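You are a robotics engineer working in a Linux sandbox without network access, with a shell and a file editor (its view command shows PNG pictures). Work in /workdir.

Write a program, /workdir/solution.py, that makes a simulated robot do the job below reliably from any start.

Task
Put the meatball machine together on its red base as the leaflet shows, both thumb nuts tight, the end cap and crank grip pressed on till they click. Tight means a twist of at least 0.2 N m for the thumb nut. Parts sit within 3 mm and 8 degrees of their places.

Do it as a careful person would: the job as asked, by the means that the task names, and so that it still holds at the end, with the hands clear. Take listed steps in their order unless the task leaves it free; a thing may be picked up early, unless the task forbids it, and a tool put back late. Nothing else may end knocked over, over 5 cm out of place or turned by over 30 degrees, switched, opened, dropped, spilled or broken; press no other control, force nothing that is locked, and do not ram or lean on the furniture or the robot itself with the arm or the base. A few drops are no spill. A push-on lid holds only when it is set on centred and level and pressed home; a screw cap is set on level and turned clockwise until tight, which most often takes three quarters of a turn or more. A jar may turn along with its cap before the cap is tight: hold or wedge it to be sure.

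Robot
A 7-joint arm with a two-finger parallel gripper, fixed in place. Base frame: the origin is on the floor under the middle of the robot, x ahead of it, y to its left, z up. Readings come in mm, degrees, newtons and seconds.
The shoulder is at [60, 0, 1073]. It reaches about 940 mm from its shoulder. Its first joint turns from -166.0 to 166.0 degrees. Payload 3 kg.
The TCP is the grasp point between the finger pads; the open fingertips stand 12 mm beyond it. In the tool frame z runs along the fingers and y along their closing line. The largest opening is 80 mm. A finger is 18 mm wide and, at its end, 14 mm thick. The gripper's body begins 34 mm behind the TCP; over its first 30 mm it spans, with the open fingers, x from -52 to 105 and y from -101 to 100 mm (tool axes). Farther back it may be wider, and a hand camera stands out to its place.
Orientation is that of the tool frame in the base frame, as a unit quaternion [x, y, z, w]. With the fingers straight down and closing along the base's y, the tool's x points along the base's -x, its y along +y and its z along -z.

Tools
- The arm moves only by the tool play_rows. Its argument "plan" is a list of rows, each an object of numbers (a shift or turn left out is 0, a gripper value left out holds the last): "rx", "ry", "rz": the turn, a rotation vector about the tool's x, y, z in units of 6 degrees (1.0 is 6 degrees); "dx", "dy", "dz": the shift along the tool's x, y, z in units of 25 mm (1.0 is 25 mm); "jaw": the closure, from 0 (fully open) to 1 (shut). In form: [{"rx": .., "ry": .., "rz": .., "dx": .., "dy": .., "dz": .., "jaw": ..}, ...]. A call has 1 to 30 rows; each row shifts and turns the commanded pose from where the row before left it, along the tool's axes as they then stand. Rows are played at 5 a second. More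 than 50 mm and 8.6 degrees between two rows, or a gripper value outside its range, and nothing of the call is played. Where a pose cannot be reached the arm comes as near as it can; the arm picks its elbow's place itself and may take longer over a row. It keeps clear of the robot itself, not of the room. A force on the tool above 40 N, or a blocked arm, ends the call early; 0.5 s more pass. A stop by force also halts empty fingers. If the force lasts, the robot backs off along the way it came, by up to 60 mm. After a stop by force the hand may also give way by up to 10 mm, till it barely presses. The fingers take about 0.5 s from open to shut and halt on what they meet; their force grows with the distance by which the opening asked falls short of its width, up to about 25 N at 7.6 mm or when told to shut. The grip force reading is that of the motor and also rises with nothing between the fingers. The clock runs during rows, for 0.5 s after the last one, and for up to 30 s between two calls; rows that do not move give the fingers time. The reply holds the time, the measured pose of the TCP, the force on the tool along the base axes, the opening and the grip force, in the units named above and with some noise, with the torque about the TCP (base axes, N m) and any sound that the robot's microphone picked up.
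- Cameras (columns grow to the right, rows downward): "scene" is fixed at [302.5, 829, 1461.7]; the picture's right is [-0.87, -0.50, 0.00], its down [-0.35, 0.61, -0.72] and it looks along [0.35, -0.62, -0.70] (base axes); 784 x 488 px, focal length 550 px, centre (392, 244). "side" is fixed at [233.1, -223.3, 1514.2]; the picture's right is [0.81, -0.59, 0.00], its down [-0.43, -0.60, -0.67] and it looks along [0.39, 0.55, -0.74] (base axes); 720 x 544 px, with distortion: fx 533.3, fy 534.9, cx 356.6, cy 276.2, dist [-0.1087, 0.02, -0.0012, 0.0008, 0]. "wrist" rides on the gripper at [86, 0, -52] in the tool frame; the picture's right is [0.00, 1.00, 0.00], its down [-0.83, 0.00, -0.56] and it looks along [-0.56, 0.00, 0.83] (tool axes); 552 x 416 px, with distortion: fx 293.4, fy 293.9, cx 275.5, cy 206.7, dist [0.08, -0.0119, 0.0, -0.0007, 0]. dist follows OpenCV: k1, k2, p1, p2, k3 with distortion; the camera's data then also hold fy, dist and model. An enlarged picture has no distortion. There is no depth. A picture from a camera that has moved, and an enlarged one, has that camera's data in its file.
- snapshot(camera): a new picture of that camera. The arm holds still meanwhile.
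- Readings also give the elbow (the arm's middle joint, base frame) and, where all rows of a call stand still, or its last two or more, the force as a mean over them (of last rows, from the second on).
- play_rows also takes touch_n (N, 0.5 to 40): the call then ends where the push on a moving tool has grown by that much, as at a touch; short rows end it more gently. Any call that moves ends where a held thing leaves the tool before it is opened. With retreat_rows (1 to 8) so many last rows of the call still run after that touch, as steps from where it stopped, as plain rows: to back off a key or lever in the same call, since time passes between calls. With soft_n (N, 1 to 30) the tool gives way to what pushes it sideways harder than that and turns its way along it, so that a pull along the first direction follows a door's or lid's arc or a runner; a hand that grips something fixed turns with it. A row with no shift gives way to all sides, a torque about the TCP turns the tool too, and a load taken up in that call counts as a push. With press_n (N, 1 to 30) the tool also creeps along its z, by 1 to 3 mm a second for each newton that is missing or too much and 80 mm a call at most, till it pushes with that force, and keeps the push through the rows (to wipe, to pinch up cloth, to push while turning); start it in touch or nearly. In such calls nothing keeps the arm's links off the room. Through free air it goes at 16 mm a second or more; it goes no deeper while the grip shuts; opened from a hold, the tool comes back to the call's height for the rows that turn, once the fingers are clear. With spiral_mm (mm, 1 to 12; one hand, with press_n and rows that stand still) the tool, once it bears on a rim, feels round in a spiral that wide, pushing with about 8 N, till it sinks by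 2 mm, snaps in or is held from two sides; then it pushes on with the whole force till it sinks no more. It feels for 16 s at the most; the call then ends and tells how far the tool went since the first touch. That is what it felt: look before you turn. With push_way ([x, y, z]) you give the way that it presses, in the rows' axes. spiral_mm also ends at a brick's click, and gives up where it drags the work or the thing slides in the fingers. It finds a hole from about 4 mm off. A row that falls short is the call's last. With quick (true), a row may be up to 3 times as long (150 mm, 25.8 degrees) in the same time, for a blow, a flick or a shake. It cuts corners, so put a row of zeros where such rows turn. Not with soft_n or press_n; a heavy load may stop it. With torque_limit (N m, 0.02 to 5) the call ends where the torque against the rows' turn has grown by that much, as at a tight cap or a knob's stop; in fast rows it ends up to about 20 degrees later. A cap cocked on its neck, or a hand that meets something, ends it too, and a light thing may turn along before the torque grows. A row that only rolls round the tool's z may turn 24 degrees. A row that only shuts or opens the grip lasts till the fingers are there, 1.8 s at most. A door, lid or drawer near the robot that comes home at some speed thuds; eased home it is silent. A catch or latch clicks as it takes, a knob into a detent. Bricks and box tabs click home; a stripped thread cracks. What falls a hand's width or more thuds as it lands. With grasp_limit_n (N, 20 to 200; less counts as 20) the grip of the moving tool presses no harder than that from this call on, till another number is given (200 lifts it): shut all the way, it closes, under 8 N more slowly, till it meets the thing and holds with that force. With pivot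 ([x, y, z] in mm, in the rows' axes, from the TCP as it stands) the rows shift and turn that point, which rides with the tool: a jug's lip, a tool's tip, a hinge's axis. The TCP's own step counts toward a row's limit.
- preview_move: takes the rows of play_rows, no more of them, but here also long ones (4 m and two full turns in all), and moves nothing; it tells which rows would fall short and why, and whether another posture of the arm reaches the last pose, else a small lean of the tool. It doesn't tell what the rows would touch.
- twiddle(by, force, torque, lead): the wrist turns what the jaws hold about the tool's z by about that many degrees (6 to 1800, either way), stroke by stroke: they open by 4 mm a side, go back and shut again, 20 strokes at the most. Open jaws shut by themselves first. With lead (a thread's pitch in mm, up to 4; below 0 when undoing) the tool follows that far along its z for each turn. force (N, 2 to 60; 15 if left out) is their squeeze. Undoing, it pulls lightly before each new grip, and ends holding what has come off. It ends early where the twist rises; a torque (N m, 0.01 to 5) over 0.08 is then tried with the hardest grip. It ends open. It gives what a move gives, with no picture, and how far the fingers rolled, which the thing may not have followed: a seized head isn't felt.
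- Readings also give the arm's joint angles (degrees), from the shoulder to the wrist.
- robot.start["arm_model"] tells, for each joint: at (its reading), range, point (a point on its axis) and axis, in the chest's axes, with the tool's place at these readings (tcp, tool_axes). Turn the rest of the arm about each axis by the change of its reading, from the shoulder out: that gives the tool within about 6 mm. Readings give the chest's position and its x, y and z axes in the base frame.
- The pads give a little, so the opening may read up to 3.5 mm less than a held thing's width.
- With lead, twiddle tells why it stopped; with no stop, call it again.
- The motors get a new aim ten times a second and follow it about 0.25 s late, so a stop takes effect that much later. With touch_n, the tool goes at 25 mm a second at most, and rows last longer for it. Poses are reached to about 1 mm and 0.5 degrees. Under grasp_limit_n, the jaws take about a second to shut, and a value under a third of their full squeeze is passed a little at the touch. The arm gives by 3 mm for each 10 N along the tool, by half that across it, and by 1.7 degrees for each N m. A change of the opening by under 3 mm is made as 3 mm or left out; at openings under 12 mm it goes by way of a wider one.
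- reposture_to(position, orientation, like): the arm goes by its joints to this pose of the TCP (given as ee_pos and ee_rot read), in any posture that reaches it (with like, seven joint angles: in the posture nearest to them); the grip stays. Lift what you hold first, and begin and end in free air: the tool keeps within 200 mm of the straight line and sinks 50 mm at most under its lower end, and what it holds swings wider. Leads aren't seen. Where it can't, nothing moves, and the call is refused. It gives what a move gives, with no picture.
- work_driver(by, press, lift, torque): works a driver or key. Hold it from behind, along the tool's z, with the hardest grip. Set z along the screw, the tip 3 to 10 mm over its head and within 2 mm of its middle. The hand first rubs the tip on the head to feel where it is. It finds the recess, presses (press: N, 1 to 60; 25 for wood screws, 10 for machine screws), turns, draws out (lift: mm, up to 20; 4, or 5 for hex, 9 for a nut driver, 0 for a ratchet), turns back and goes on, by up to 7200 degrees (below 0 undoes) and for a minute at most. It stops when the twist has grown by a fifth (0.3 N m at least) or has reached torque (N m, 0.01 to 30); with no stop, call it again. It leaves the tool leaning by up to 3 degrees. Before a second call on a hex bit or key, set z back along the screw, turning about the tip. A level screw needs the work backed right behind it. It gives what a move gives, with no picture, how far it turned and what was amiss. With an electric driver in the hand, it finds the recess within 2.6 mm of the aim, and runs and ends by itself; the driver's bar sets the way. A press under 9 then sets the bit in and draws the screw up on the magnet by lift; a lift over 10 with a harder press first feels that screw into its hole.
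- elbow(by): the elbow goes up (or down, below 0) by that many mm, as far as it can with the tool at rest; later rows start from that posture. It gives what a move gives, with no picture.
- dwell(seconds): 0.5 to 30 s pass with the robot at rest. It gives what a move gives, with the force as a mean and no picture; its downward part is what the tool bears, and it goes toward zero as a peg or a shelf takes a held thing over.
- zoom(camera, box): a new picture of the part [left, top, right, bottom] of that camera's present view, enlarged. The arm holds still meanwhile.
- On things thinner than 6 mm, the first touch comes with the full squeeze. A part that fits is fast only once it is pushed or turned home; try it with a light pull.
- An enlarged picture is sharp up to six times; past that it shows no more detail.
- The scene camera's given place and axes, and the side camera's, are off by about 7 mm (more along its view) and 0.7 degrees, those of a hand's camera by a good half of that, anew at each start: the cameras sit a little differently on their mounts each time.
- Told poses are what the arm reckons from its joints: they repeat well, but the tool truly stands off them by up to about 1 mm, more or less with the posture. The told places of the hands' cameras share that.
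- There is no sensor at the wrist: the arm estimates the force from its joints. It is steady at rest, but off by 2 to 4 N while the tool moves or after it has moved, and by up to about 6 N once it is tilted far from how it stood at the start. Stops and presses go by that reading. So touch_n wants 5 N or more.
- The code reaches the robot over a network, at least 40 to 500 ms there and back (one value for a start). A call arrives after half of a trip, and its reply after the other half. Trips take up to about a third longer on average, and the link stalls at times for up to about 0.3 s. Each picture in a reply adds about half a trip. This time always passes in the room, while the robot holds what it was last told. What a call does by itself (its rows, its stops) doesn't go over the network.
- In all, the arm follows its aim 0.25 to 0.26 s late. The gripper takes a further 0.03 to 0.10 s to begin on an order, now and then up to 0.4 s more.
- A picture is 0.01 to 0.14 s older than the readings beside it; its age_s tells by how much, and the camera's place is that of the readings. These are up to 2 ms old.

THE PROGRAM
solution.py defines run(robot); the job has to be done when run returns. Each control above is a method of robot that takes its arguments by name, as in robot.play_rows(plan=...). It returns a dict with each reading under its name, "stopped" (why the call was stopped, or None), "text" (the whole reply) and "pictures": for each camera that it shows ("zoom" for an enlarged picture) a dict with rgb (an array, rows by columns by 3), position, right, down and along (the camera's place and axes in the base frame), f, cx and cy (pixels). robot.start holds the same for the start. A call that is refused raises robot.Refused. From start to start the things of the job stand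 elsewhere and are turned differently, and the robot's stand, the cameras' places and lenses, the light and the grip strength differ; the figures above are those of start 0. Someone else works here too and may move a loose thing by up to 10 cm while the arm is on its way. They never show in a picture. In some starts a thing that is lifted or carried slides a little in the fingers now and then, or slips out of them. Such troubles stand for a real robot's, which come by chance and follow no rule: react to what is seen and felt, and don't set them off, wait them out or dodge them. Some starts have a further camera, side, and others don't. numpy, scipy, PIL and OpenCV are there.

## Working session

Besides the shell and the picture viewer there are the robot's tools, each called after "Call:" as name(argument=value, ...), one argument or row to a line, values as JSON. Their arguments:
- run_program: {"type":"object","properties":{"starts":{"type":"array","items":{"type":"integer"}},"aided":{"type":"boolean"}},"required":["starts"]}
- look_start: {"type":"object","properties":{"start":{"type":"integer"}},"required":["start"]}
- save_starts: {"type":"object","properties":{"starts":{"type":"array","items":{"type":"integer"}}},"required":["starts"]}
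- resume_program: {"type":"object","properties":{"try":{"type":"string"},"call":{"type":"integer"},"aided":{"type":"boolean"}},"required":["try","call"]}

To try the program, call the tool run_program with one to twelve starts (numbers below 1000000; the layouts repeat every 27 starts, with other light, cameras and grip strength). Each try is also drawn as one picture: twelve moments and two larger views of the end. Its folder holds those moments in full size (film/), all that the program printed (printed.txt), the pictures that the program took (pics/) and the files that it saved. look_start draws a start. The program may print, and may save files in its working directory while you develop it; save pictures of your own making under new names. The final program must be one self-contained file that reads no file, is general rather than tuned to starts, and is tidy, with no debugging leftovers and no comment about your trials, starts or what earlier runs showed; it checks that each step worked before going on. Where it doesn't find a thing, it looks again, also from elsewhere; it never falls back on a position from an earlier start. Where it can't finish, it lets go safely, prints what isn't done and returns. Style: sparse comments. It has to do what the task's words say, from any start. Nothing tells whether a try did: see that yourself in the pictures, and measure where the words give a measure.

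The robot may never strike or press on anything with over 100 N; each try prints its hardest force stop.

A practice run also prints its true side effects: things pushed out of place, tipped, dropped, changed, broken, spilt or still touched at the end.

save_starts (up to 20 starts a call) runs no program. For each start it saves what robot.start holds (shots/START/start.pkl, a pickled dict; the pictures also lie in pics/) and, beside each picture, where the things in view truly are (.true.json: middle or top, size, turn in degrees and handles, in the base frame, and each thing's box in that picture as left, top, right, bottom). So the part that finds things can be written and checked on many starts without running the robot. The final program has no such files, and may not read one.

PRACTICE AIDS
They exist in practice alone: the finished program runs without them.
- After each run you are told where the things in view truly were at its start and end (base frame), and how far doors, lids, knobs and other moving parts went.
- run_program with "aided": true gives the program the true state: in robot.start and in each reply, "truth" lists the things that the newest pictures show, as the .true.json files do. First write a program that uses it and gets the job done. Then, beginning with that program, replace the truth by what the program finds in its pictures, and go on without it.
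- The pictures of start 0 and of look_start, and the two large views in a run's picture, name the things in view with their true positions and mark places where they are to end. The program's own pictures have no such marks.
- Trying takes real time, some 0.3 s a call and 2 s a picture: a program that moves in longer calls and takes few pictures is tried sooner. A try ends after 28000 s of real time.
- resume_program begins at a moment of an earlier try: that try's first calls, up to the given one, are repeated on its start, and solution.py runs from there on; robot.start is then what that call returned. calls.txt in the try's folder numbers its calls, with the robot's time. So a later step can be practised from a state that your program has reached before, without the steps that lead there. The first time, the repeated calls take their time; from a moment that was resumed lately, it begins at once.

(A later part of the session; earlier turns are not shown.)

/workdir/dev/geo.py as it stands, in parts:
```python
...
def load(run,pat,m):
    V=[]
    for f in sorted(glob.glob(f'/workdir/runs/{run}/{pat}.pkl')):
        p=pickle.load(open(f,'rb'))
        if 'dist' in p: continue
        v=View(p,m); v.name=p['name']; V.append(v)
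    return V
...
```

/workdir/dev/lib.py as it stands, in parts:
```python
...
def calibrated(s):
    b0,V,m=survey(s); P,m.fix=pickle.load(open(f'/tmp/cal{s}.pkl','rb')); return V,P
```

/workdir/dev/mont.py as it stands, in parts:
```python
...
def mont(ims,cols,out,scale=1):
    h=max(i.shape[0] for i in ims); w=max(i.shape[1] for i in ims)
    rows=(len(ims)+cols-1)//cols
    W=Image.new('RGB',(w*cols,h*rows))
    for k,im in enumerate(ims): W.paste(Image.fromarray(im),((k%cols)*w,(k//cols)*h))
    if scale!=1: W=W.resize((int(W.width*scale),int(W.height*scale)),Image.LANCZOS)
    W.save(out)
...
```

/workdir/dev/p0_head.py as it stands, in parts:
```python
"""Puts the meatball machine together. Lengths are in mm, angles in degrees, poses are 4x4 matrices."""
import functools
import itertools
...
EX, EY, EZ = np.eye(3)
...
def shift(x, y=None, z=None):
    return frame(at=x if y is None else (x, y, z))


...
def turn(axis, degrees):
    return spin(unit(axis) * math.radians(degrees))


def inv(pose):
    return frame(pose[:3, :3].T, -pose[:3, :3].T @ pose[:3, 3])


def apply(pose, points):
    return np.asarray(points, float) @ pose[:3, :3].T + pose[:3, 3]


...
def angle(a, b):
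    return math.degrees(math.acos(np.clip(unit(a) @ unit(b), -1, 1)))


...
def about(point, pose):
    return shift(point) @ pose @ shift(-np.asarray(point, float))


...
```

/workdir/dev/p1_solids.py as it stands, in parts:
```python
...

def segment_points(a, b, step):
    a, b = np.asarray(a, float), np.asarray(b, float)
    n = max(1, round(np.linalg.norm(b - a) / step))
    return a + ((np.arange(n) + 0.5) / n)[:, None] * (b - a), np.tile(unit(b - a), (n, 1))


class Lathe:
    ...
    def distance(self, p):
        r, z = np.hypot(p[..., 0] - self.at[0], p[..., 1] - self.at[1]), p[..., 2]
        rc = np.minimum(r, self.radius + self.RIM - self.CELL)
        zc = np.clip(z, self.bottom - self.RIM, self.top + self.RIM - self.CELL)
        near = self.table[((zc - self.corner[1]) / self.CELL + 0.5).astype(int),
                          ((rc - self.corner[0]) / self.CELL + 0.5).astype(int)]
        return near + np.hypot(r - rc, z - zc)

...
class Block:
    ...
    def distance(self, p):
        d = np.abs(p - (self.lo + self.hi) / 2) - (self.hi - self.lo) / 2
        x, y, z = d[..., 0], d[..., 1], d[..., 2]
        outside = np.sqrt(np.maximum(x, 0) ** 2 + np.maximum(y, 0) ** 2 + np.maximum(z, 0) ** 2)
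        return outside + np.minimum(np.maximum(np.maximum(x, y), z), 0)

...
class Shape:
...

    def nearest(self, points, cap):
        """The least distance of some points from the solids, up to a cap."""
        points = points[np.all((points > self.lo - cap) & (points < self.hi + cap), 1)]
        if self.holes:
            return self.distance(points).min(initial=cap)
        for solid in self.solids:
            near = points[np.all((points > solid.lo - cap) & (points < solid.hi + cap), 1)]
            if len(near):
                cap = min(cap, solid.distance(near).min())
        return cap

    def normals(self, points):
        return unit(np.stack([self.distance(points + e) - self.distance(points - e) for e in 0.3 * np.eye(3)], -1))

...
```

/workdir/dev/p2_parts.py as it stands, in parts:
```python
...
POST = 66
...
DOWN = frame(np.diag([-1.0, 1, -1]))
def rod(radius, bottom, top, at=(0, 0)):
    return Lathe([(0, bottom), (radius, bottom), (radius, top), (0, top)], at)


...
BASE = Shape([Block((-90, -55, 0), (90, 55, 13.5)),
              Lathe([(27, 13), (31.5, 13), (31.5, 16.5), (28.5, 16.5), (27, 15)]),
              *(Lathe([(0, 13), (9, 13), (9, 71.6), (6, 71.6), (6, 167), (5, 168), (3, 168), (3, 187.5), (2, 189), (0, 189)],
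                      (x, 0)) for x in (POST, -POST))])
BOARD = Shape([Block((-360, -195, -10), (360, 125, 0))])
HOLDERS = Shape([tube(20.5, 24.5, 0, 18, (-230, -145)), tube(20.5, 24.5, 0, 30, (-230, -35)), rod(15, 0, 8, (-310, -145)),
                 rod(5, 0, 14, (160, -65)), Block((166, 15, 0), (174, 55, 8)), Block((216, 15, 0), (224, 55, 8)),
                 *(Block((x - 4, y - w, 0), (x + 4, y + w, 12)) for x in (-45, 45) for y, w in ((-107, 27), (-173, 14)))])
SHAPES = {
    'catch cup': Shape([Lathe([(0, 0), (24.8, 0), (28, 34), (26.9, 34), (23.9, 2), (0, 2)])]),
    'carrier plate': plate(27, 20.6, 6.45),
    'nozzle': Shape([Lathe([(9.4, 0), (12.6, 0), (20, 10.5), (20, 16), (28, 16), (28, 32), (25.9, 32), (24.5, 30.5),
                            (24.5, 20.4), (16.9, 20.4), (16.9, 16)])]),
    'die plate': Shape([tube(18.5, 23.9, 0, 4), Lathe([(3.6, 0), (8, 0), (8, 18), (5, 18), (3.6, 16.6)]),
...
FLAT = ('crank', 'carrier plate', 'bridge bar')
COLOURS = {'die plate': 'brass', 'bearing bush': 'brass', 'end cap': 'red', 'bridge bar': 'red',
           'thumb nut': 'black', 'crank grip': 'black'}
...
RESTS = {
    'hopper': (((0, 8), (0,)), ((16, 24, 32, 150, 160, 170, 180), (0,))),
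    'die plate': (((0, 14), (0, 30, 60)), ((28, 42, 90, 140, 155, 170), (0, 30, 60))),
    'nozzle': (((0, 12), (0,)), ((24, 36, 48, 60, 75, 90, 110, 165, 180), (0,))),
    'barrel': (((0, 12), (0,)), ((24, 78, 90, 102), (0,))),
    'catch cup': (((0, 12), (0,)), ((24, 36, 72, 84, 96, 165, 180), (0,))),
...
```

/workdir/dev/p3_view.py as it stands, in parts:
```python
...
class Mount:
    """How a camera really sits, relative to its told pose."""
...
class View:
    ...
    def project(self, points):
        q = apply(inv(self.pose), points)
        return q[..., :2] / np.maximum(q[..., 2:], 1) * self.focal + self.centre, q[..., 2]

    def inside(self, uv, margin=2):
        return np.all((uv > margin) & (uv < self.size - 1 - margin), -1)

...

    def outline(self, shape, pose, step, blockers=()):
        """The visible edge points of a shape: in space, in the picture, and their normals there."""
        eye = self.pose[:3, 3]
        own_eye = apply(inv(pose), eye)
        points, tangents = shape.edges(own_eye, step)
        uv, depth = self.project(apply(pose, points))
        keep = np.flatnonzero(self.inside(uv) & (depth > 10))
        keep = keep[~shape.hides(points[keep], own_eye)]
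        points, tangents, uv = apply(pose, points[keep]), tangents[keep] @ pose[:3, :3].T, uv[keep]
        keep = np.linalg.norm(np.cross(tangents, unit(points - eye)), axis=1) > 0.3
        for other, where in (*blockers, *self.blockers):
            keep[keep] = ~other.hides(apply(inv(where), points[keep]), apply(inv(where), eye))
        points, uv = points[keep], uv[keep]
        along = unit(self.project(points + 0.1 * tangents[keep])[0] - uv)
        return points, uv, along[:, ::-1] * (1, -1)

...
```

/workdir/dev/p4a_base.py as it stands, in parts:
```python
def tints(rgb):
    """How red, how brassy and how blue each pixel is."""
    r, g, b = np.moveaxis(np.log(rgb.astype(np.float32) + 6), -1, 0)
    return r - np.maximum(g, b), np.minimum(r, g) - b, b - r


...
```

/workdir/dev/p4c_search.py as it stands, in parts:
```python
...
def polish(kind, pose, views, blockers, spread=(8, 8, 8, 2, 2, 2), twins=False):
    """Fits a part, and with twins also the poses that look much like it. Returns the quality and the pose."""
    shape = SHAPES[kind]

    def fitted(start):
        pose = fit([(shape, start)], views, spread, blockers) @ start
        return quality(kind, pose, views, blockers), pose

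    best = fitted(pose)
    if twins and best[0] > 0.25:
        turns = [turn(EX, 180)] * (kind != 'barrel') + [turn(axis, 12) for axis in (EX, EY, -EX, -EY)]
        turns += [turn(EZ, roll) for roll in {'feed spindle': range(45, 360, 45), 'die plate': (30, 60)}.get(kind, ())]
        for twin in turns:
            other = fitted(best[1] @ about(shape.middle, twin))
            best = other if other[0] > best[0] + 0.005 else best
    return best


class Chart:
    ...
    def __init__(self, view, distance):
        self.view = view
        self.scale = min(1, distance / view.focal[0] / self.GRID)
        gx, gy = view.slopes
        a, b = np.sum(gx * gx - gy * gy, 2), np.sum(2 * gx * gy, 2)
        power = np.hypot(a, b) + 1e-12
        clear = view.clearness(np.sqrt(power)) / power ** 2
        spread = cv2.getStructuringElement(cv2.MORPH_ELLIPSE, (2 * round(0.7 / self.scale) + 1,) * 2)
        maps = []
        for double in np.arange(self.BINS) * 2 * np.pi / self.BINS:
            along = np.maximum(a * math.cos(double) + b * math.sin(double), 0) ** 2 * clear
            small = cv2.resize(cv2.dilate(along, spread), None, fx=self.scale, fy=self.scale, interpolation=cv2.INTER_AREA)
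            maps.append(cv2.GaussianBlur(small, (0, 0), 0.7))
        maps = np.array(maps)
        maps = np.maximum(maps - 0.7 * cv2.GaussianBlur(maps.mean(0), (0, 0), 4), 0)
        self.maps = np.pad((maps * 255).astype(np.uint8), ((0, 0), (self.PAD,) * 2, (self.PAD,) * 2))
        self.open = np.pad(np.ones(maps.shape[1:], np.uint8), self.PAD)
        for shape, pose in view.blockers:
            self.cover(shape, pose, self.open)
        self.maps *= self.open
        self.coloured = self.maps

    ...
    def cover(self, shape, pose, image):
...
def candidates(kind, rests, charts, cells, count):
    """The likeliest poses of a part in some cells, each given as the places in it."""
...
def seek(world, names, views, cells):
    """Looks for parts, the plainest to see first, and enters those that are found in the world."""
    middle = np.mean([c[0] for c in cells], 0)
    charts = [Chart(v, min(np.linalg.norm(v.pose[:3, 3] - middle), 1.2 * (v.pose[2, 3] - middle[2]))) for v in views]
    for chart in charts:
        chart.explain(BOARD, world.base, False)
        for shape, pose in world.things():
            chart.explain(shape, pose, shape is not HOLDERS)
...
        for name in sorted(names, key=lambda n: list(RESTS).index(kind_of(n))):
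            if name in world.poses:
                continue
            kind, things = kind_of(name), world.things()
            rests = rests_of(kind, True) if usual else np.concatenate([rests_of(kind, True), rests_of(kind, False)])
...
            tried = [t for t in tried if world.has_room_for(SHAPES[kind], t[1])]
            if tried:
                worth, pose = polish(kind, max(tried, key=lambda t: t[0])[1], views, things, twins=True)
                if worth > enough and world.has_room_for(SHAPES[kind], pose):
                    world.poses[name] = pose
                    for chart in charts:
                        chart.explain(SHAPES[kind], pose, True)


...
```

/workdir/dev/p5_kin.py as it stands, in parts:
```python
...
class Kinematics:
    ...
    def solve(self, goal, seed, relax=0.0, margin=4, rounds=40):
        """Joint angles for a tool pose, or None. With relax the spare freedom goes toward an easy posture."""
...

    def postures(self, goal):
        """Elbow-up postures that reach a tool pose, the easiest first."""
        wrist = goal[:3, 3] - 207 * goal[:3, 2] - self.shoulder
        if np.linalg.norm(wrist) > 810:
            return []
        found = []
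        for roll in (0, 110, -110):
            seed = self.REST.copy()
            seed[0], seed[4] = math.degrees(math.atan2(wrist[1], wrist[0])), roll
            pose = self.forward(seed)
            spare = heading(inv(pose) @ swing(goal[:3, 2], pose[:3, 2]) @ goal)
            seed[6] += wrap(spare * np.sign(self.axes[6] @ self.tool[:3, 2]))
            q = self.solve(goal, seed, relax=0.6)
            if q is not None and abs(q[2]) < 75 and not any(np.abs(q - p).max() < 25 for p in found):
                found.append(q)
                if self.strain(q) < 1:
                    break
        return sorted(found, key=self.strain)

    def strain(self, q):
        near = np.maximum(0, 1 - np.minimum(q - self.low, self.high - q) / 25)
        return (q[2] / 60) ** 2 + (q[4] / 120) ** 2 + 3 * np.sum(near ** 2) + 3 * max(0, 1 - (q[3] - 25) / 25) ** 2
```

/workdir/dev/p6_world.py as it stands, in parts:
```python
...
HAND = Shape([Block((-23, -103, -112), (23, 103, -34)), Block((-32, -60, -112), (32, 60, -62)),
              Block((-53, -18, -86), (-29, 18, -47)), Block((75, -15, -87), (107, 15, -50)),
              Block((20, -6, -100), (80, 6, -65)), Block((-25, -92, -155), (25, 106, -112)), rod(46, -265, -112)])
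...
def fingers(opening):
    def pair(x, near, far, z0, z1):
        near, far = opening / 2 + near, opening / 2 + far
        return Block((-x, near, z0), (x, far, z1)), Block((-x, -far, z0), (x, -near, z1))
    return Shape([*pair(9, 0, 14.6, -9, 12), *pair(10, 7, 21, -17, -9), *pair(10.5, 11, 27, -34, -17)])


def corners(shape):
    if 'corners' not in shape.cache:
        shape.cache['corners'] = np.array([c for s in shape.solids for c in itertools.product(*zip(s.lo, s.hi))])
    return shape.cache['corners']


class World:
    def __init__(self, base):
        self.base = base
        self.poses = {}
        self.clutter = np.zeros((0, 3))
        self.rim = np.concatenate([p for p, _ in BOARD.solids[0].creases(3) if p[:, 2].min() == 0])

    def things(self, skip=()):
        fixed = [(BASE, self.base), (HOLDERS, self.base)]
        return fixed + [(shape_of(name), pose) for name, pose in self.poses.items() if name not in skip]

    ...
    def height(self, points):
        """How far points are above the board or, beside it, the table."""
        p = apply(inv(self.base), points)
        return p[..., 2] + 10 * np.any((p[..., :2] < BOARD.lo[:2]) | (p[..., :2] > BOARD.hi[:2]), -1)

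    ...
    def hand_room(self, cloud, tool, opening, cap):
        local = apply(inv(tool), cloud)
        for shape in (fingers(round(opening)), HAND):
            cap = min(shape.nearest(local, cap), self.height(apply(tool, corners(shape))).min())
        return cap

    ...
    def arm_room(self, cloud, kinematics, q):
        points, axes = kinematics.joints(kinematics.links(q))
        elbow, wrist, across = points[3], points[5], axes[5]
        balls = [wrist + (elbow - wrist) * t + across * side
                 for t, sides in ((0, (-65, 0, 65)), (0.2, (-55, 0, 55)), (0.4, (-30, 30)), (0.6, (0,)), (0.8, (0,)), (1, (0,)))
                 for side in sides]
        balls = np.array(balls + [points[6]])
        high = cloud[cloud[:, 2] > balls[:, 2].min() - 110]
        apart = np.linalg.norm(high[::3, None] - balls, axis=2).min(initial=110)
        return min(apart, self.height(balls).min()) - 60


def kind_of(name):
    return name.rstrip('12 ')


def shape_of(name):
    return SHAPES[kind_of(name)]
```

```bash
cd /workdir/dev; python3 - <<'EOF'
s=open('p4c_search.py').read()
s=s.replace('''    for usual, enough in ((True, 0.45), (False, 0.4), (False, 0.33)):''','''    for usual, count, enough in ((True, 5, 0.45), (False, 8, 0.4), (False, 16, 0.33)):''')
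s=s.replace('''            tried = [polish(kind, pose, views, things) for _, pose in candidates(kind, rests, charts, cells, 6)]
''','''            starts = [pose for _, pose in candidates(kind, rests, charts, cells, count)]
            starts += [world.base @ shift(HOMES[kind]) @ turn(EZ, roll) for roll in RESTS[kind][0][1] if kind in HOMES]
            tried = [polish(kind, pose, views, things) for pose in starts]
''')
s=s.replace('''                    world.poses[name] = pose
''','''                    upturned = kind in REVERSIBLE and pose[2, 2] < -0.2
                    world.poses[name] = pose @ about(SHAPES[kind].middle, turn(EX, 180 * upturned))
''').replace("(kind != 'barrel') + [turn","(kind not in REVERSIBLE) + [turn")
open('p4c_search.py','w').write(s)
s=open('p2_parts.py').read()
s=s.replace('''COLOURS =''','''REVERSIBLE = ('barrel', 'carrier plate', 'bridge bar')
# Where the board has a holder for a part.
HOMES = {'carrier plate': (0, -107, 11.5), 'bridge bar': (0, -173, 11.5), 'feed spindle': (-230, -35, 0)}
COLOURS =''')
s=s.replace('''                 rod(5, 0, 14, (160, -65)),''','''                 rod(5, 0, 10, (160, -65)),''')
open('p2_parts.py','w').write(s)
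s=open('p0_head.py').read()
s=s.replace("import functools","import collections\nimport functools")
open('p0_head.py','w').write(s)
EOF
cat >> p6_world.py <<'EOF'
def clutter(world, views):
    """Points on what stands beside the board: the leaflet behind it and any heap of red cloth."""
    x, rise = (a.ravel() for a in np.meshgrid(np.arange(-350, 301, 10), np.linspace(0, 1, 28)))
    leaflet = np.c_[x, 225 + 120 * rise, 265 * rise - 10]
    cell, heights = 8, np.arange(-5, 160, 10)
    grid = np.stack(np.meshgrid(np.arange(-720, 720, cell), np.arange(-260, 400, cell), heights, indexing='ij'), -1)
    votes, against = np.zeros((2, *grid.shape[:3]))
    for view in views:
        red = cv2.morphologyEx((tints(view.rgb)[0] > 0.45).astype(np.uint8), cv2.MORPH_CLOSE, np.ones((15, 15), np.uint8))
        red = np.maximum(2 * view.masked(), red)
        uv, depth = view.project(apply(world.base, grid))
        seen = view.inside(uv) & (depth > 50)
        value = red[tuple(np.where(seen, uv[..., k], 0).astype(int) for k in (1, 0))]
        votes += seen & (value == 1)
        against += seen & (value == 0)
    solid = (votes > 0) & (against == 0)
    foot = solid[..., 0] & np.any(np.abs(grid[:, :, 0, :2] - BOARD.middle[:2]) > (BOARD.hi - BOARD.middle)[:2] - 20, -1)
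    foot = cv2.morphologyEx(foot.astype(np.uint8), cv2.MORPH_OPEN, np.ones((5, 5), np.uint8))
    solid &= (heights < 15 + 1.3 * cell * cv2.distanceTransform(foot, cv2.DIST_L2, 3)[..., None]) & (foot[..., None] > 0)
    inner = solid & np.roll(solid, -1, 2)
    for axis, step in itertools.product((0, 1), (1, -1)):
        inner &= np.roll(solid, step, axis)
    return apply(world.base, np.r_[leaflet, grid[solid & ~inner]])


EOF
python3 - <<'EOF'
s=open('/workdir/dev/p3_view.py').read()
s=s.replace('''    def outline(self''','''    def masked(self):
        """Which pixels the fingers cover."""
        mask = np.zeros(self.rgb.shape[:2], np.uint8)
        for shape, pose in self.blockers:
            for solid in shape.solids:
                uv = self.project(apply(pose, list(itertools.product(*zip(solid.lo, solid.hi)))))[0]
                cv2.fillConvexPoly(mask, cv2.convexHull(np.round(uv).astype(np.int32)), 1)
        return cv2.dilate(mask, np.ones((9, 9), np.uint8))

    def outline(self''')
open('/workdir/dev/p3_view.py','w').write(s)
s=open('/workdir/dev/p4c_search.py').read()
s=s.replace('''        self.open = np.pad(np.ones(maps.shape[1:], np.uint8), self.PAD)
        for shape, pose in view.blockers:
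            self.cover(shape, pose, self.open)
''','''        self.open = np.pad(1 - cv2.resize(view.masked(), maps.shape[:0:-1], interpolation=cv2.INTER_NEAREST), self.PAD)
''')
open('/workdir/dev/p4c_search.py','w').write(s)
EOF
cat > t.py <<'EOF'
from lib import *
ims=[]
for s in (0,2,6,11,12,13):
    V,P=calibrated(s); V=V[:6]; w=World(P[0]); t0=time.time(); c=clutter(w,V); p=apply(inv(P[0]),c[66*28:]); print(len(p),p.min(0),p.max(0),'%.1f'%(time.time()-t0))
    sc=View(pickle.load(open(f'/workdir/shots/{s}/start.pkl','rb'))['pictures']['scene'],Mount())
    for v in (V[1],sc):
        im=v.rgb.copy(); uv,d=v.project(c)
        for u in uv[v.inside(uv)]: cv2.circle(im,tuple(np.round(u).astype(int).tolist()),1,(0,255,0),-1)
        ims.append(cv2.resize(im,(480,340),interpolation=cv2.INTER_AREA))
mont(ims,4,'/tmp/a.png')
EOF
python3 t.py
```

```text
726 [-616. -124.   -5.] [-400.  100.   95.] 0.2
749 [-648. -140.   -5.] [-408.  100.   95.] 0.1
790 [-656. -140.   -5.] [-400.  100.  105.] 0.1
344 [-480. -116.   -5.] [-416.  100.   55.] 0.2
596 [-592. -124.   -5.] [-408.  100.   85.] 0.1
693 [-640. -116.   -5.] [-400.  100.   95.] 0.1
```

View /tmp/a.png

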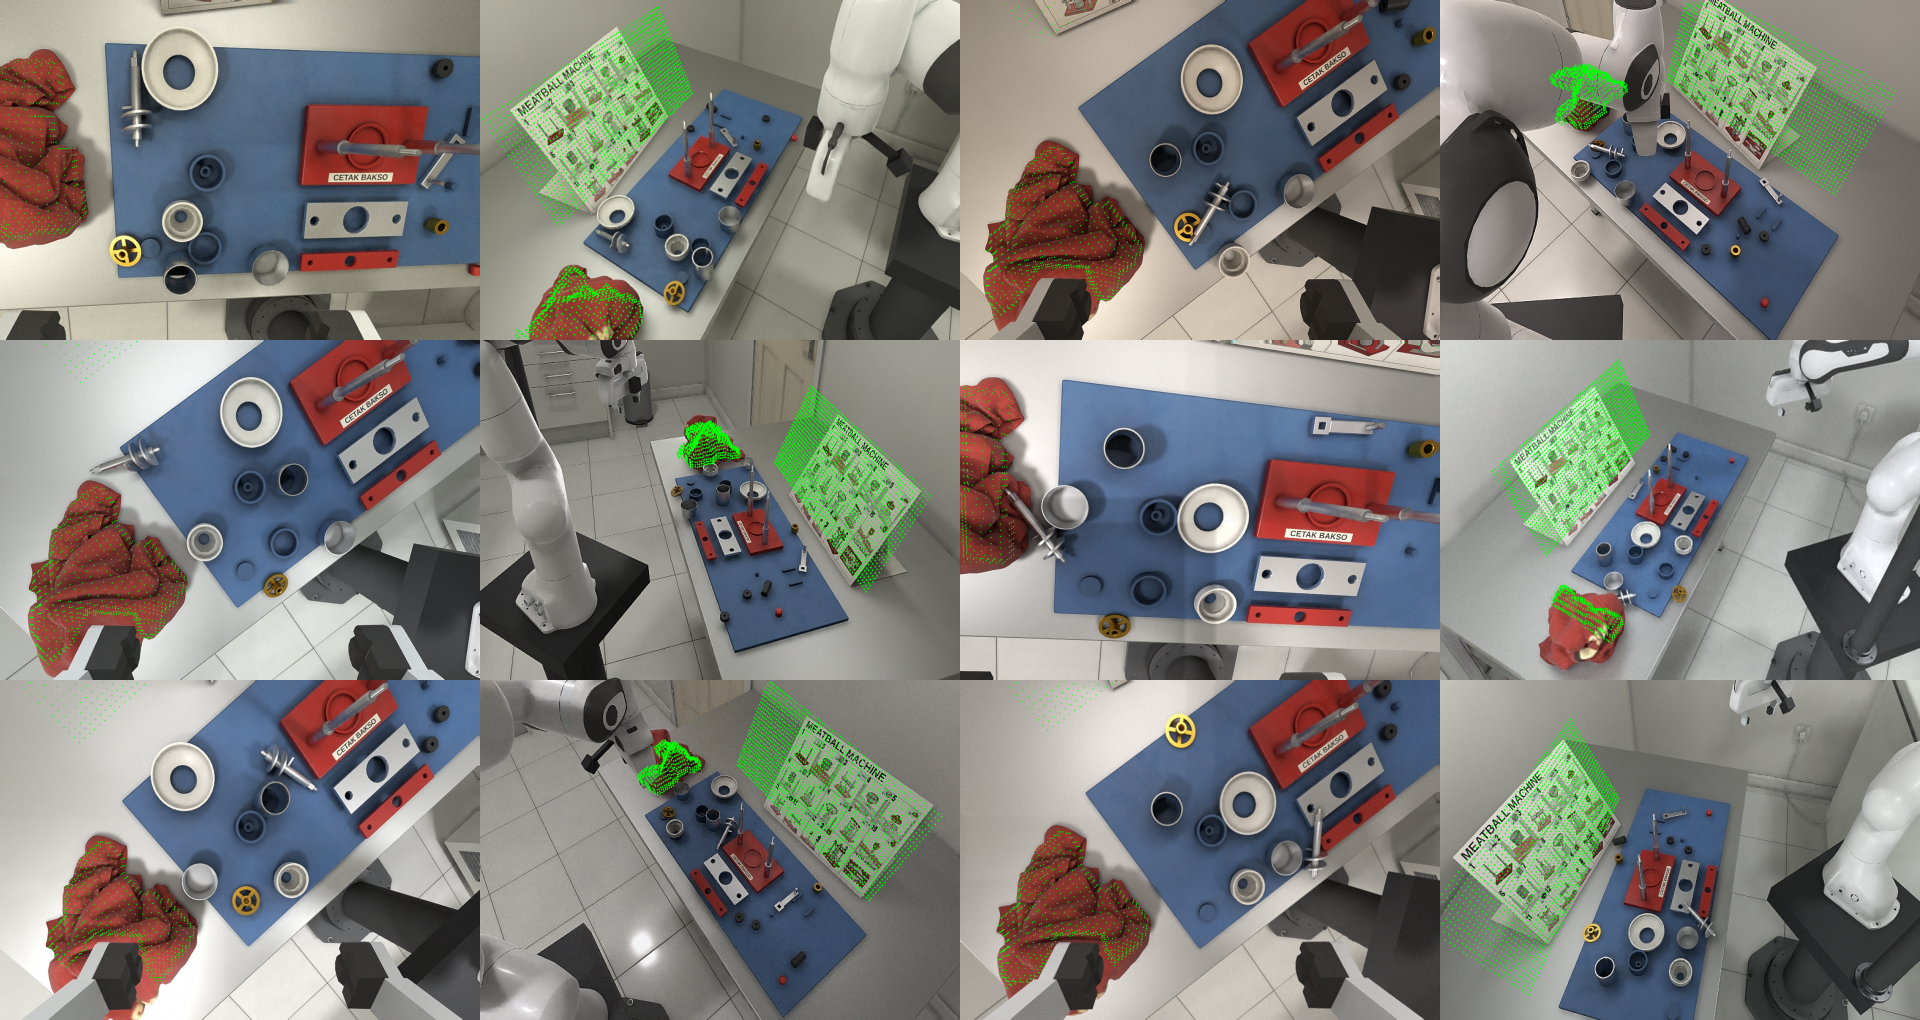

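```bash
cd /workdir/dev; cat >> p2_parts.py <<'EOF'
# Where the pads bear on a part: the middle in y, the width, and the strip's range in x and in z.
STRIPS = {
    'catch cup': [(0, 55.5, (0, 0), (18, 34))],
    'carrier plate': [(22.75, 8.5, (0, 0), (0, 8)), (0, 54, (-60, 60), (0, 8))],
    'nozzle': [(0, 56, (0, 0), (16, 32))],
    'die plate': [(0, 16, (0, 0), (5, 18)), (0, 47.8, (0, 0), (0, 4))],
    'barrel': [(0, 47.8, (0, 0), (10, 51))],
    'feed spindle': [(0, 12, (0, 0), (56, 99))],
    'hopper': [(45, 4, (0, 0), (24.5, 31))],
    'bridge bar': [(0, 28, (-60, 60), (0, 8))],
    'bearing bush': [(0, 24, (0, 0), (7, 24))],
    'thumb nut': [(0, 24.6, (0, 0), (4, 14))],
    'crank': [(0, 15, (20, 50), (1, 9.5)), (0, 22, (-8, 8), (0, 10))],
    'end cap': [(0, 18, (0, 0), (0, 13))],
    'crank grip': [(0, 20, (0, 0), (2, 26)), (0, 22.4, (0, 0), (29, 39))],
}
BALANCE = {'feed spindle': (0, 0, 48), 'crank': (28, 0, 6)}

# The leaflet's steps: the part, its place on the base, and the height at which it begins to fit there.
STEPS = {
    'catch cup': ((0, 0, 13.5), 16.5),
    'carrier plate': ((0, 0, 71.6), 189),
    'nozzle': ((0, 0, 63.6), 73),
    'die plate': ((0, 0, 84), 95.6),
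    'barrel': ((0, 0, 88), 95.6),
    'feed spindle': ((0, 0, 92), 129),
    'hopper': ((0, 0, 131.5), 140),
    'bridge bar': ((0, 0, 168), 189),
    'bearing bush': ((0, 0, 169), 212),
    'thumb nut 1': ((POST, 0, 176), 189),
    'thumb nut 2': ((-POST, 0, 176), 189),
    'crank': ((0, 0, 193), 212),
    'end cap': ((0, 0, 203), 212),
    'crank grip': ((65, 0, 203), 227),
}


EOF
cat > p6b_plan.py <<'EOF'
# ---------------------------------------------------------------- choosing a grip

Grip = collections.namedtuple('Grip', 'cost pose width')
Stand = collections.namedtuple('Stand', 'cost tool opening posture')
Plan = collections.namedtuple('Plan', 'cost grip pick lift place')
APPROACH = 85


@functools.cache
def grips(kind):
    """Poses of the tool in a part's frame that hold it, the soundest first."""
    shape, found = SHAPES[kind], []
    for y, width, (x0, x1), (z0, z1) in STRIPS[kind]:
        strip = np.array(list(itertools.product(np.arange(x0, x1 + 1, 2), [y], np.arange(z0, z1 + 0.1, 0.5))))
        heights = np.arange(z1 + 5.5, z0 + 1, -max(1.5, (z1 - z0) / 5))
        for tilt, x, z in itertools.product(range(-170, 181, 10), np.linspace(x0, x1, 1 + (x1 - x0) // 15), heights):
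            for spot in [(0, 0, 2)] + [(0, 0, 7), (4, 0, 7), (-4, 0, 7)] * (abs(tilt) > 20):
                pose = shift(x, y, z) @ DOWN @ turn(EY, tilt) @ shift(-np.array(spot))
                p = apply(inv(pose), strip)
                touch = strip[(np.abs(p[:, 0]) < 8.5) & (p[:, 2] > -8) & (p[:, 2] < 12.01), 2]
                length = np.ptp(touch) if len(touch) else 0
                if length < min(4.5, z1 - z0):
                    continue
                skin = apply(inv(pose), shape.skin())
                if HAND.nearest(skin, 4) < 3 or fingers(math.ceil(width + 1.5)).nearest(skin, 1) < -0.4:
                    continue
                lever = np.linalg.norm((apply(pose, spot) - BALANCE.get(kind, shape.middle))[[0, 2]])
                found.append(Grip(abs(tilt) / 40 + 8 / length + lever / 40 + 0.1 * (spot[2] > 2), pose, width))
    return sorted(found, key=lambda grip: grip.cost)


def likenesses(kind):
    """The turns about its axis after which a part can be held, and put in its place, just the same."""
    count = {'crank': 1, 'carrier plate': 2, 'bridge bar': 2}.get(kind, 24)
    return np.array([turn(EZ, 360 * i / count) for i in range(count)])


class Planner:
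    def __init__(self, world, kinematics):
        self.world, self.kinematics = world, kinematics

    def near(self, point, skip):
        cloud = self.world.cloud(skip)
        return cloud[np.linalg.norm(cloud - point, axis=1) < 330]

    def way_out(self, name, skip=()):
        """The move that lifts a part clear, and the loose parts that lie in the way of that."""
        skin = apply(self.world.poses[name], shape_of(name).skin())
        around = {other: (shape_of(other), self.world.poses[other]) for other in self.world.loose() if other not in (name, *skip)}

        def struck(way, things):
            return [key for key, (shape, pose) in things.items()
                    if max(counts := [np.count_nonzero(shape.distance(apply(inv(pose), skin + way * d)) < 0)
                                      for d in (0, 3, 6, 10, 14, 19, 25, 32, 40, 50)]) > counts[0] + 3]

        above = struck(EZ, around)
        if above:
            everything = dict(enumerate(self.world.things((name, *skip))))
            for slope, azimuth in itertools.product((20, 40), range(0, 360, 45)):
                way = (turn(EZ, azimuth) @ turn(EY, slope))[:3, 2]
                if not struck(way, everything):
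                    return way, []
        return EZ, above

    def stand(self, tools, paths, width, cloud, own, limit):
        """The best of some tool poses; paths gives for each the poses that must be free too, the farthest last."""
        options = []
        for tool in tools[tools[:, 2, 2] < -0.15]:
            if self.world.height(apply(tool, np.r_[corners(HAND), corners(fingers(round(width)))])).min() < 1.2:
                continue
            local = cloud[np.linalg.norm(cloud - tool[:3, 3], axis=1) < 210]
            for spare, loss in ((14, 0), (8, 0.5)):
                opening, room = min(80, max(13, width + spare)), 8
                for pose in (tool, *paths(tool)):
                    room = self.world.hand_room(local, pose, opening, room)
                    if room < 1.2:
                        break
                if room >= 1.2 and (own is None or all(self.world.hand_room(own, tool @ shift(0, 0, -d), opening, 1) > 0.5
                                                       for d in (0, 6, 12, 20, 30))):
                    options.append(((8 - room) ** 2 / 16 + loss + (angle(tool[:3, 2], -EZ) / 60) ** 2, tool, opening))
                    if room > 5:
                        break
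        best = None
        for cost, tool, opening in sorted(options, key=lambda option: option[0]):
            if cost >= (best.cost - 0.05 if best else limit):
                break
            for q in self.kinematics.postures(tool):
                far = self.kinematics.solve(paths(tool)[-1], q)
                if far is not None and np.abs(far - q).max() < 50 and self.world.arm_room(cloud, self.kinematics, q) > 8:
                    total = cost + max(self.kinematics.strain(q), self.kinematics.strain(far))
                    if total < (best.cost if best else limit):
                        best = Stand(total, tool, opening, far)
        return best

    def set_down(self, name, grip, tools, rise, cloud, limit=30):
        heights = np.r_[np.arange(12, rise, 14), rise]
        return self.stand(tools, lambda tool: [shift(0, 0, h) @ tool for h in heights], grip.width, cloud, None, limit)

    def plan(self, name, goals, rise, skip=(), square=False):
        """A grip with which a part can be taken where it lies and set down from above at one of the goals."""
        kind, pose = kind_of(name), self.world.poses[name]
        lift, above = self.way_out(name, skip)
        if above:
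            return None
        turns, own = likenesses(kind), apply(pose, shape_of(name).skin())
        here, there = (self.near(p[:3, 3], (name, *skip)) for p in (pose, goals[0]))

        def paths(tool):
            return [shift(lift * d) @ tool for d in (10, 25, 50)] + [tool @ shift(0, 0, -d) for d in (12, 25, 45, APPROACH)]

        best = None
        for grip in grips(kind):
            limit = (best.cost - 0.3 if best else 30) - grip.cost
            if limit < 0:
                break
            for some in ([turns[i::6] for i in range(6)] if square else [turns]):
                tools = np.concatenate([goal @ some @ grip.pose for goal in goals])
                if tools[:, 2, 2].min() > -0.15:
                    continue
                pick = self.stand(pose @ some @ grip.pose, paths, grip.width, here, own, limit)
                place = pick and self.set_down(name, grip, tools, rise, there, limit - pick.cost)
                if place and (not best or grip.cost + pick.cost + place.cost < best.cost):
                    best = Plan(grip.cost + pick.cost + place.cost, grip, pick, lift, place)
        return best


EOF
python3 - <<'EOF'
s=open('p6_world.py').read()
s=s.replace('''        self.poses = {}
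''','''        self.poses = {}
        self.fitted = []
''').replace('''    def things(self''','''    def loose(self):
        return [name for name in self.poses if name not in self.fitted]

    def things(self''')
open('p6_world.py','w').write(s)
EOF
cat > t_plan.py <<'EOF'
from lib import *
for s in map(int,sys.argv[1:]):
    V,P=calibrated(s); b=P[0]; w=World(b); w.poses=pickle.load(open(f'/tmp/found{s}.pkl','rb')); w.clutter=clutter(w,V[:6])
    if 'feed spindle' not in w.poses: w.poses['feed spindle']=b@shift(-230,-35,0)
    K=Kinematics(pickle.load(open(f'/workdir/shots/{s}/start.pkl','rb'))); pl=Planner(w,K); o=f'{s}:'
    for n,(at,entry) in STEPS.items():
        t0=time.time(); goal=b@shift(at); top=max(apply(inv(b),w.cloud(w.loose())[:-len(w.clutter)])[:,2].max(),0)+12
        p=pl.plan(n,[goal],top-at[2],square=n=='die plate')
        if p:
            g=p.grip.pose; o+=f' {n.split()[-1][:4]} {p.cost:.1f}/t{math.degrees(math.atan2(g[0,2],-g[2,2])):.0f}'+('*' if p.lift[2]<1 else '')
            w.poses[n]=p.place.tool@inv(p.pick.tool)@w.poses[n]
        else: o+=f' [{n} NONE {pl.way_out(n)[1]}]'; w.poses[n]=goal
        if time.time()-t0>4: o+='(%.0fs)'%(time.time()-t0)
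        w.fitted.append(n)
    print(o,flush=True)
EOF
export OMP_NUM_THREADS=1 OPENBLAS_NUM_THREADS=1; timeout 550 python3 t_plan.py 0 1 2  > /tmp/o1 & timeout 550 python3 t_plan.py 3 4 5 >/tmp/o2; wait; cat /tmp/o1 /tmp/o2
```

```text
0: cup 4.9/t-40(66s) [carrier plate NONE []](18s) nozz 6.8/t40(29s) [die plate NONE []](15s) barr 0.6/t0 [feed spindle NONE []] hopp 4.5/t-40(9s) bar 2.1/t10(7s) bush 1.1/t0 1 3.2/t20(14s) 2 1.8/t0 cran 6.6/t10 cap 8.0/t-70(7s) grip 5.0/t50(23s)
1: cup 4.8/t-40(58s) [carrier plate NONE []](16s) nozz 5.6/t-40(40s) [die plate NONE []](23s) barr 0.6/t0 [feed spindle NONE []] hopp 4.4/t-40(12s) bar 2.1/t10(4s) bush 1.1/t0 1 1.8/t0 2 1.7/t0 cran 5.0/t0 cap 1.9/t0 grip 6.1/t40(13s)
2: cup 4.5/t-40(68s) [carrier plate NONE []](15s) nozz 4.6/t-50(40s) [die plate NONE ['feed spindle']] barr 0.6/t0 spin 3.5/t40(4s) hopp 4.3/t-40(13s) bar 2.3/t10(6s) bush 1.1/t0 1 1.8/t0 2 1.7/t0 [crank NONE []] cap 1.7/t0 grip 5.1/t40(5s)
3: cup 5.6/t-40(46s) [carrier plate NONE []](18s) nozz 5.2/t40(41s) plat 9.1/t-40(43s) barr 0.6/t0 [feed spindle NONE []] hopp 4.4/t-40(11s) bar 2.1/t10(7s) bush 1.7/t10(12s) 1 1.7/t0 2 1.7/t0 [crank NONE []] cap 2.3/t0 grip 5.6/t-60(21s)
4: [catch cup NONE []](27s) [carrier plate NONE []](16s) nozz 5.6/t40(37s) [die plate NONE []](15s) barr 0.6/t0 spin 5.8/t50(8s) hopp 4.4/t-40(12s) bar 2.1/t10(4s) bush 1.1/t0 1 1.7/t0 2 1.9/t0 cran 3.8/t-10 cap 2.1/t0 grip 5.9/t40(24s)
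5: cup 4.2/t40(49s) [carrier plate NONE []](15s) nozz 5.1/t-40(49s) [die plate NONE []](23s) barr 0.6/t0 spin 7.5/t80 hopp 4.4/t-40(10s) bar 2.1/t-10(4s) bush 1.1/t0 1 2.0/t0 2 1.7/t0 [crank NONE []] cap 2.7/t0 grip 4.9/t40(6s)
```

```bash
cd /workdir/dev; sed -i 's/        balls = np.array(balls + \[points\[6\]\])/        balls = np.array(balls)/' p6_world.py
export OMP_NUM_THREADS=1 OPENBLAS_NUM_THREADS=1; timeout 550 python3 t_plan.py 0 1 2  > /tmp/o1 & timeout 550 python3 t_plan.py 3 4 5 >/tmp/o2; wait; cat /tmp/o1 /tmp/o2; python3 -c "
from lib import *
for k in STRIPS:
    t0=time.time(); g=grips(k); print(k,len(g),'%.1f'%(time.time()-t0),len(SHAPES[k].skin()),'%.2f'%g[0].cost,g[0].pose[:3,3])
print(len(BASE.skin()),len(HOLDERS.skin()))
K=Kinematics(pickle.load(open('/workdir/shots/0/start.pkl','rb'))); print(apply(inv(K.tool),K.points), K.axes@K.tool[:3,:3],K.low,K.high)
"
```

```text
0: cup 0.7/t0 plat 2.0/t0(6s) nozz 1.4/t0 [die plate NONE []](15s) barr 0.6/t0 [feed spindle NONE []] hopp 4.4/t-40(9s) bar 2.1/t10(7s) bush 1.1/t0 1 3.2/t20(14s) 2 1.8/t0 cran 6.6/t10 cap 8.0/t-70(7s) grip 5.0/t50(25s)
1: cup 0.9/t0 plat 2.0/t0 nozz 2.7/t10(27s) plat 4.7/t0(22s) barr 0.6/t0 [feed spindle NONE []] hopp 4.3/t-40(12s) bar 2.1/t10(5s) bush 1.1/t0 1 1.8/t0 2 1.7/t0 cran 5.0/t0 cap 1.9/t0 grip 6.1/t40(14s)
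2: cup 0.7/t0 plat 2.0/t0 nozz 1.4/t0 [die plate NONE ['feed spindle']] barr 0.6/t0 spin 3.5/t40(4s) hopp 4.3/t-40(14s) bar 2.4/t-10(8s) bush 1.1/t0 1 1.8/t0 2 1.7/t0 [crank NONE []] cap 1.7/t0 grip 5.1/t40(6s)
3: cup 0.7/t0 plat 2.0/t0(6s) nozz 1.9/t0(10s) plat 3.9/t0(34s) barr 0.6/t0 [feed spindle NONE []] hopp 4.3/t-40(11s) bar 2.1/t10(7s) bush 1.7/t10(12s) 1 1.7/t0 2 1.7/t0 [crank NONE []] cap 2.3/t0 grip 5.6/t-60(23s)
4: [catch cup NONE []](31s) plat 2.0/t0 nozz 1.4/t0(4s) plat 4.6/t0*(14s) barr 0.6/t0 spin 5.8/t50(9s) hopp 4.6/t40(13s) bar 2.1/t10(4s) bush 1.1/t0 1 1.7/t0 2 1.9/t0 cran 3.8/t-10 cap 2.1/t0 grip 5.9/t40(25s)
5: cup 0.9/t0 plat 2.0/t0 nozz 1.4/t0(5s) plat 6.5/t0(24s) barr 0.6/t0 spin 7.5/t80 hopp 4.3/t-40(11s) bar 2.1/t-10(5s) bush 1.1/t0 1 2.0/t0 2 1.7/t0 [crank NONE []] cap 2.7/t0 grip 4.9/t40(6s)
catch cup 633 0.3 1436 0.70 [ 0.   0.  25.5]
carrier plate 4685 4.1 2112 1.00 [ 0.   22.75  5.9 ]
nozzle 763 0.3 1612 0.67 [ 0.   0.  23.5]
die plate 864 0.5 824 0.83 [ 0.   0.  17.7]
barrel 481 0.2 1868 0.47 [ 0.   0.  25.7]
feed spindle 378 0.2 1677 1.39 [ 0.   0.  89.3]
hopper 49 0.3 2580 1.68 [ 0.  45.  35.5]
bridge bar 4343 2.8 1380 1.00 [0.  0.  5.9]
bearing bush 806 0.2 512 0.53 [ 0.   0.  14.5]
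thumb nut 905 0.2 356 0.81 [0.  0.  9.5]
crank 2521 1.2 802 1.12 [35.   0.   8.5]
end cap 794 0.2 276 0.62 [ 0.   0.  10.1]
crank grip 1452 0.4 518 0.53 [ 0.   0.  19.1]
7936 4346
[[ 285.14 -367.12  -32.38]
 [ 285.14 -367.12  -32.38]
 [ 325.91 -419.24 -341.41]
 [ 276.43 -355.5  -358.68]
 [  53.98  -69.49 -207.03]
 [  53.98  -69.49 -207.03]
 [   0.01   -0.02 -100.  ]] [[-0.   -0.   -1.  ]
 [ 0.79  0.62 -0.  ]
 [ 0.13 -0.16 -0.98]
 [ 0.79  0.61  0.  ]
 [-0.5   0.65  0.57]
 [ 0.79  0.61  0.  ]
 [ 0.   -0.    1.  ]] [-164.  -99. -164.    6. -164.  -33. -209.] [164.  99. 164. 174. 164. 179. 119.]
```

```bash
cd /workdir/dev; python3 - <<'EOF'
s=open('p1_solids.py').read()
i=s.index('    def nearest('); j=s.index('    def normals(')
s=s[:i]+'''    def nearest(self, points, cap):
        """The least distance of some points from the solids, up to a cap."""
        points = within(points, self.lo - cap, self.hi + cap)
        if self.holes or not len(points):
            return self.distance(points).min(initial=cap)
        for solid in self.solids:
            near = within(points, solid.lo - cap, solid.hi + cap)
            if len(near):
                cap = min(cap, solid.distance(near).min())
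        return cap

'''+s[j:]
s=s.replace('''def segment_points(''','''def within(points, lo, hi):
    for axis in (2, 0, 1):
        column = points[:, axis]
        points = points[(column > lo[axis]) & (column < hi[axis])]
    return points


def segment_points(''')
open('p1_solids.py','w').write(s)

s=open('p6b_plan.py').read()
i=s.index('    def stand('); j=s.index('    def set_down(')
s=s[:i]+'''    def stand(self, tools, paths, width, cloud, own, limit):
        """The best of some tool poses; paths gives for each the shifts that must be free too, the farthest last."""
        outline = np.r_[corners(HAND), corners(fingers(round(width)))]
        tools = tools[tools[:, 2, 2] < -0.15]
        tools = tools[self.world.height(outline @ tools[:, :3, :3].transpose(0, 2, 1) + tools[:, None, :3, 3]).min(1, initial=9) > 1.2]
        options = []
        for tool in tools:
            lean = (angle(tool[:3, 2], -EZ) / 60) ** 2
            if lean > limit or not self.kinematics.may_reach(tool):
                continue
            points, shifts = apply(inv(tool), cloud), np.r_[[(0, 0, 0)], paths(tool)] @ tool[:3, :3]

            def swept(shape, cap, points=points, shifts=shifts):
                near = within(points, shape.lo - cap + shifts.min(0), shape.hi + cap + shifts.max(0))
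                cap = shape.nearest(near, cap)
                return cap if cap < 1.2 else shape.nearest((near - shifts[1:, None]).reshape(-1, 3), cap)

            body = swept(HAND, 9) - 1
            for spare, loss in ((14, 0), (8, 0.5)) * int(body > 1.2):
                opening = min(80, max(13, round(width + spare)))
                room = min(swept(fingers(opening), body), self.world.height(apply(tool, corners(fingers(opening)))).min())
                if room > 1.2 and swept(fingers(opening), 1.3, apply(inv(tool), own), np.outer((0, 6, 12, 20, 30), -EZ)) > 0.5:
                    options.append(((8 - room) ** 2 / 20 + loss + lean, tool, opening))
                    if room > 4:
                        break
        best = None
        for cost, tool, opening in sorted(options, key=lambda option: option[0]):
            if cost >= (best.cost - 0.2 if best else limit):
                break
            for q in self.kinematics.postures(tool):
                far = self.kinematics.solve(shift(paths(tool)[-1]) @ tool, q)
                if far is not None and np.abs(far - q).max() < 50 and self.world.arm_room(cloud, self.kinematics, q) > 8:
                    total = cost + max(self.kinematics.strain(q), self.kinematics.strain(far))
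                    if total < (best.cost if best else limit):
                        best = Stand(total, tool, opening, far)
        return best

'''+s[j:]
s=s.replace('''        heights = np.r_[np.arange(12, rise, 14), rise]
        return self.stand(tools, lambda tool: [shift(0, 0, h) @ tool for h in heights], grip.width, cloud, None, limit)''','''        path = np.outer(np.r_[np.arange(12, rise, 14), rise], EZ)
        return self.stand(tools, lambda tool: path, grip.width, cloud, cloud[:0], limit)''')
s=s.replace('''            return [shift(lift * d) @ tool for d in (10, 25, 50)] + [tool @ shift(0, 0, -d) for d in (12, 25, 45, APPROACH)]''','''            return np.r_[np.outer((10, 25, 50), lift), np.outer((12, 25, 45, APPROACH), -tool[:3, 2])]''')
s=s.replace('''            limit = (best.cost - 0.3 if best else 30) - grip.cost
''','''            limit = (0.85 * best.cost - 0.1 if best else 30) - grip.cost
''').replace('''            if limit < 0:
''','''            if best and limit < 0.3 * (best.cost - best.grip.cost):
''')
s=s.replace("np.linalg.norm(cloud - point, axis=1) < 330]","(np.linalg.norm(cloud - point, axis=1) < 330) & (self.world.height(cloud) > 2)]")
s=s.replace("        for tilt, x, z in itertools.product(range(-170, 181, 10), np.linspace(x0, x1, 1 + (x1 - x0) // 15), heights):","        tilts = range(-40, 41, 10) if x1 - x0 > 100 else range(-170, 181, 10)\n        for tilt, x, z in itertools.product(tilts, np.linspace(x0, x1, 1 + (x1 - x0) // 15), heights):")
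open('p6b_plan.py','w').write(s)

s=open('p5_kin.py').read()
s=s.replace('''    def postures(self, goal):
        """Elbow-up postures that reach a tool pose, the easiest first."""
        wrist = goal[:3, 3] - 207 * goal[:3, 2] - self.shoulder
        if np.linalg.norm(wrist) > 810:
            return []
        found = []
''','''    def may_reach(self, goal):
        wrist = goal[:3, 3] - 207 * goal[:3, 2] - self.shoulder
        along = wrist @ goal[:3, 2]
        return math.hypot(along, math.sqrt(wrist @ wrist - along ** 2) - 88) < 716

    def postures(self, goal):
        """Elbow-up postures that reach a tool pose, the easiest first."""
        if not self.may_reach(goal):
            return []
        wrist, found = goal[:3, 3] - 207 * goal[:3, 2] - self.shoulder, []
''')
open('p5_kin.py','w').write(s)
EOF
export OMP_NUM_THREADS=1 OPENBLAS_NUM_THREADS=1; timeout 550 python3 t_plan.py 0 1 2 6 7 8 9 > /tmp/o1 & timeout 550 python3 t_plan.py 3 4 5 10 11 12 13 >/tmp/o2; wait; cat /tmp/o1 /tmp/o2
```

```text
0: cup 0.7/t0 plat 2.3/t0 nozz 1.6/t0 [die plate NONE []] barr 0.5/t0 [feed spindle NONE []] hopp 4.7/t40 bar 2.2/t10 bush 1.0/t0 1 3.3/t20 2 1.7/t0 cran 6.2/t10 cap 8.4/t-60 grip 5.2/t40
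1: cup 0.9/t0 plat 2.4/t0 nozz 3.0/t10 plat 4.2/t0 barr 0.5/t0 [feed spindle NONE []] hopp 4.8/t40 bar 2.2/t10 bush 1.1/t0 1 1.7/t0 2 1.6/t0 cran 4.6/t0 cap 1.8/t0 grip 5.9/t40
2: cup 0.7/t0 plat 2.5/t0 nozz 1.6/t0 [die plate NONE ['feed spindle']] barr 0.5/t0 spin 3.5/t40 hopp 4.5/t-40 bar 2.4/t10 bush 1.0/t0 1 1.7/t0 2 1.6/t0 [crank NONE []] cap 1.8/t0 grip 4.8/t40
6: cup 0.7/t0 plat 2.4/t0 nozz 1.6/t0 plat 4.4/t0(4s) barr 0.5/t0 [feed spindle NONE []] hopp 5.3/t40 bar 2.3/t10 bush 1.6/t10 1 1.5/t0 2 1.6/t0 [crank NONE []] cap 2.1/t0 grip 4.7/t60
7: cup 0.7/t0 plat 2.3/t0 nozz 1.6/t0 plat 4.0/t0 barr 0.5/t0 [feed spindle NONE []] hopp 4.8/t40 bar 2.2/t10 bush 1.0/t0 1 1.5/t0 2 1.6/t0 [crank NONE []] cap 1.9/t0 grip 4.6/t40
8: cup 0.7/t0 plat 2.5/t0 nozz 2.9/t0 plat 4.1/t0 barr 0.8/t0 spin 6.1/t-70 hopp 4.5/t-40 bar 2.3/t10 bush 1.5/t10 1 1.8/t0 2 1.9/t0 cran 2.7/t0 cap 2.0/t0 [crank grip NONE []]
9: cup 1.1/t0 plat 2.6/t0 nozz 1.6/t0 plat 4.1/t0(4s) barr 0.5/t0 spin 1.4/t0 hopp 5.1/t40 bar 2.2/t-10 bush 2.0/t20 1 1.8/t0 2 2.0/t0 cran 5.2/t0 cap 2.8/t0 [crank grip NONE []]
3: cup 0.7/t0 plat 2.5/t0 nozz 2.1/t0 plat 3.5/t0(4s) barr 0.6/t0 [feed spindle NONE []] hopp 4.7/t40 bar 2.2/t10 bush 2.2/t20 1 1.9/t0 2 1.8/t0 [crank NONE []] cap 2.1/t0 grip 5.5/t50
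4: [catch cup NONE []] plat 2.3/t0 nozz 1.6/t0 plat 4.1/t0* barr 0.6/t0 spin 5.8/t50 hopp 4.7/t40 bar 2.2/t10 bush 1.0/t0 1 1.6/t0 2 1.7/t0 cran 3.6/t-10 cap 1.9/t0 grip 5.7/t40
5: cup 0.9/t0 plat 2.6/t0 nozz 1.6/t0 plat 6.0/t0 barr 0.5/t0 spin 7.6/t80 hopp 4.5/t-40 bar 2.2/t-10 bush 1.0/t0 1 1.9/t0 2 1.9/t0 [crank NONE []] cap 2.6/t0 grip 4.6/t40
10: cup 0.7/t0 plat 2.5/t0 nozz 1.6/t0 plat 4.0/t0(4s) barr 1.7/t10 [feed spindle NONE []] hopp 4.7/t40 bar 2.2/t10 bush 1.1/t0 1 1.7/t0 2 2.6/t10 cran 4.3/t0 cap 1.9/t0 grip 4.9/t40
11: cup 0.7/t0 plat 2.6/t0 nozz 1.6/t0 plat 4.2/t0 barr 1.1/t10 [feed spindle NONE []] hopp 4.5/t-40 bar 2.2/t10 bush 2.0/t20 1 2.6/t10 2 1.9/t0 [crank NONE []] cap 1.9/t0 grip 5.3/t40
12: cup 0.7/t0 plat 2.3/t0 nozz 1.6/t0 plat 5.0/t0(5s) barr 0.5/t0 [feed spindle NONE []] hopp 4.8/t40 bar 2.2/t10 bush 1.8/t10 1 1.6/t0 2 1.6/t0 [crank NONE []] cap 2.0/t0 grip 6.3/t40
13: cup 0.7/t0 [carrier plate NONE ['feed spindle']] nozz 1.6/t0 plat 4.0/t0 barr 0.5/t0 spin 6.1/t60 hopp 4.5/t-40 bar 2.3/t-10 bush 2.0/t20 1 1.9/t0 2 1.7/t0 [crank NONE []] cap 2.1/t0 grip 8.0/t60
```

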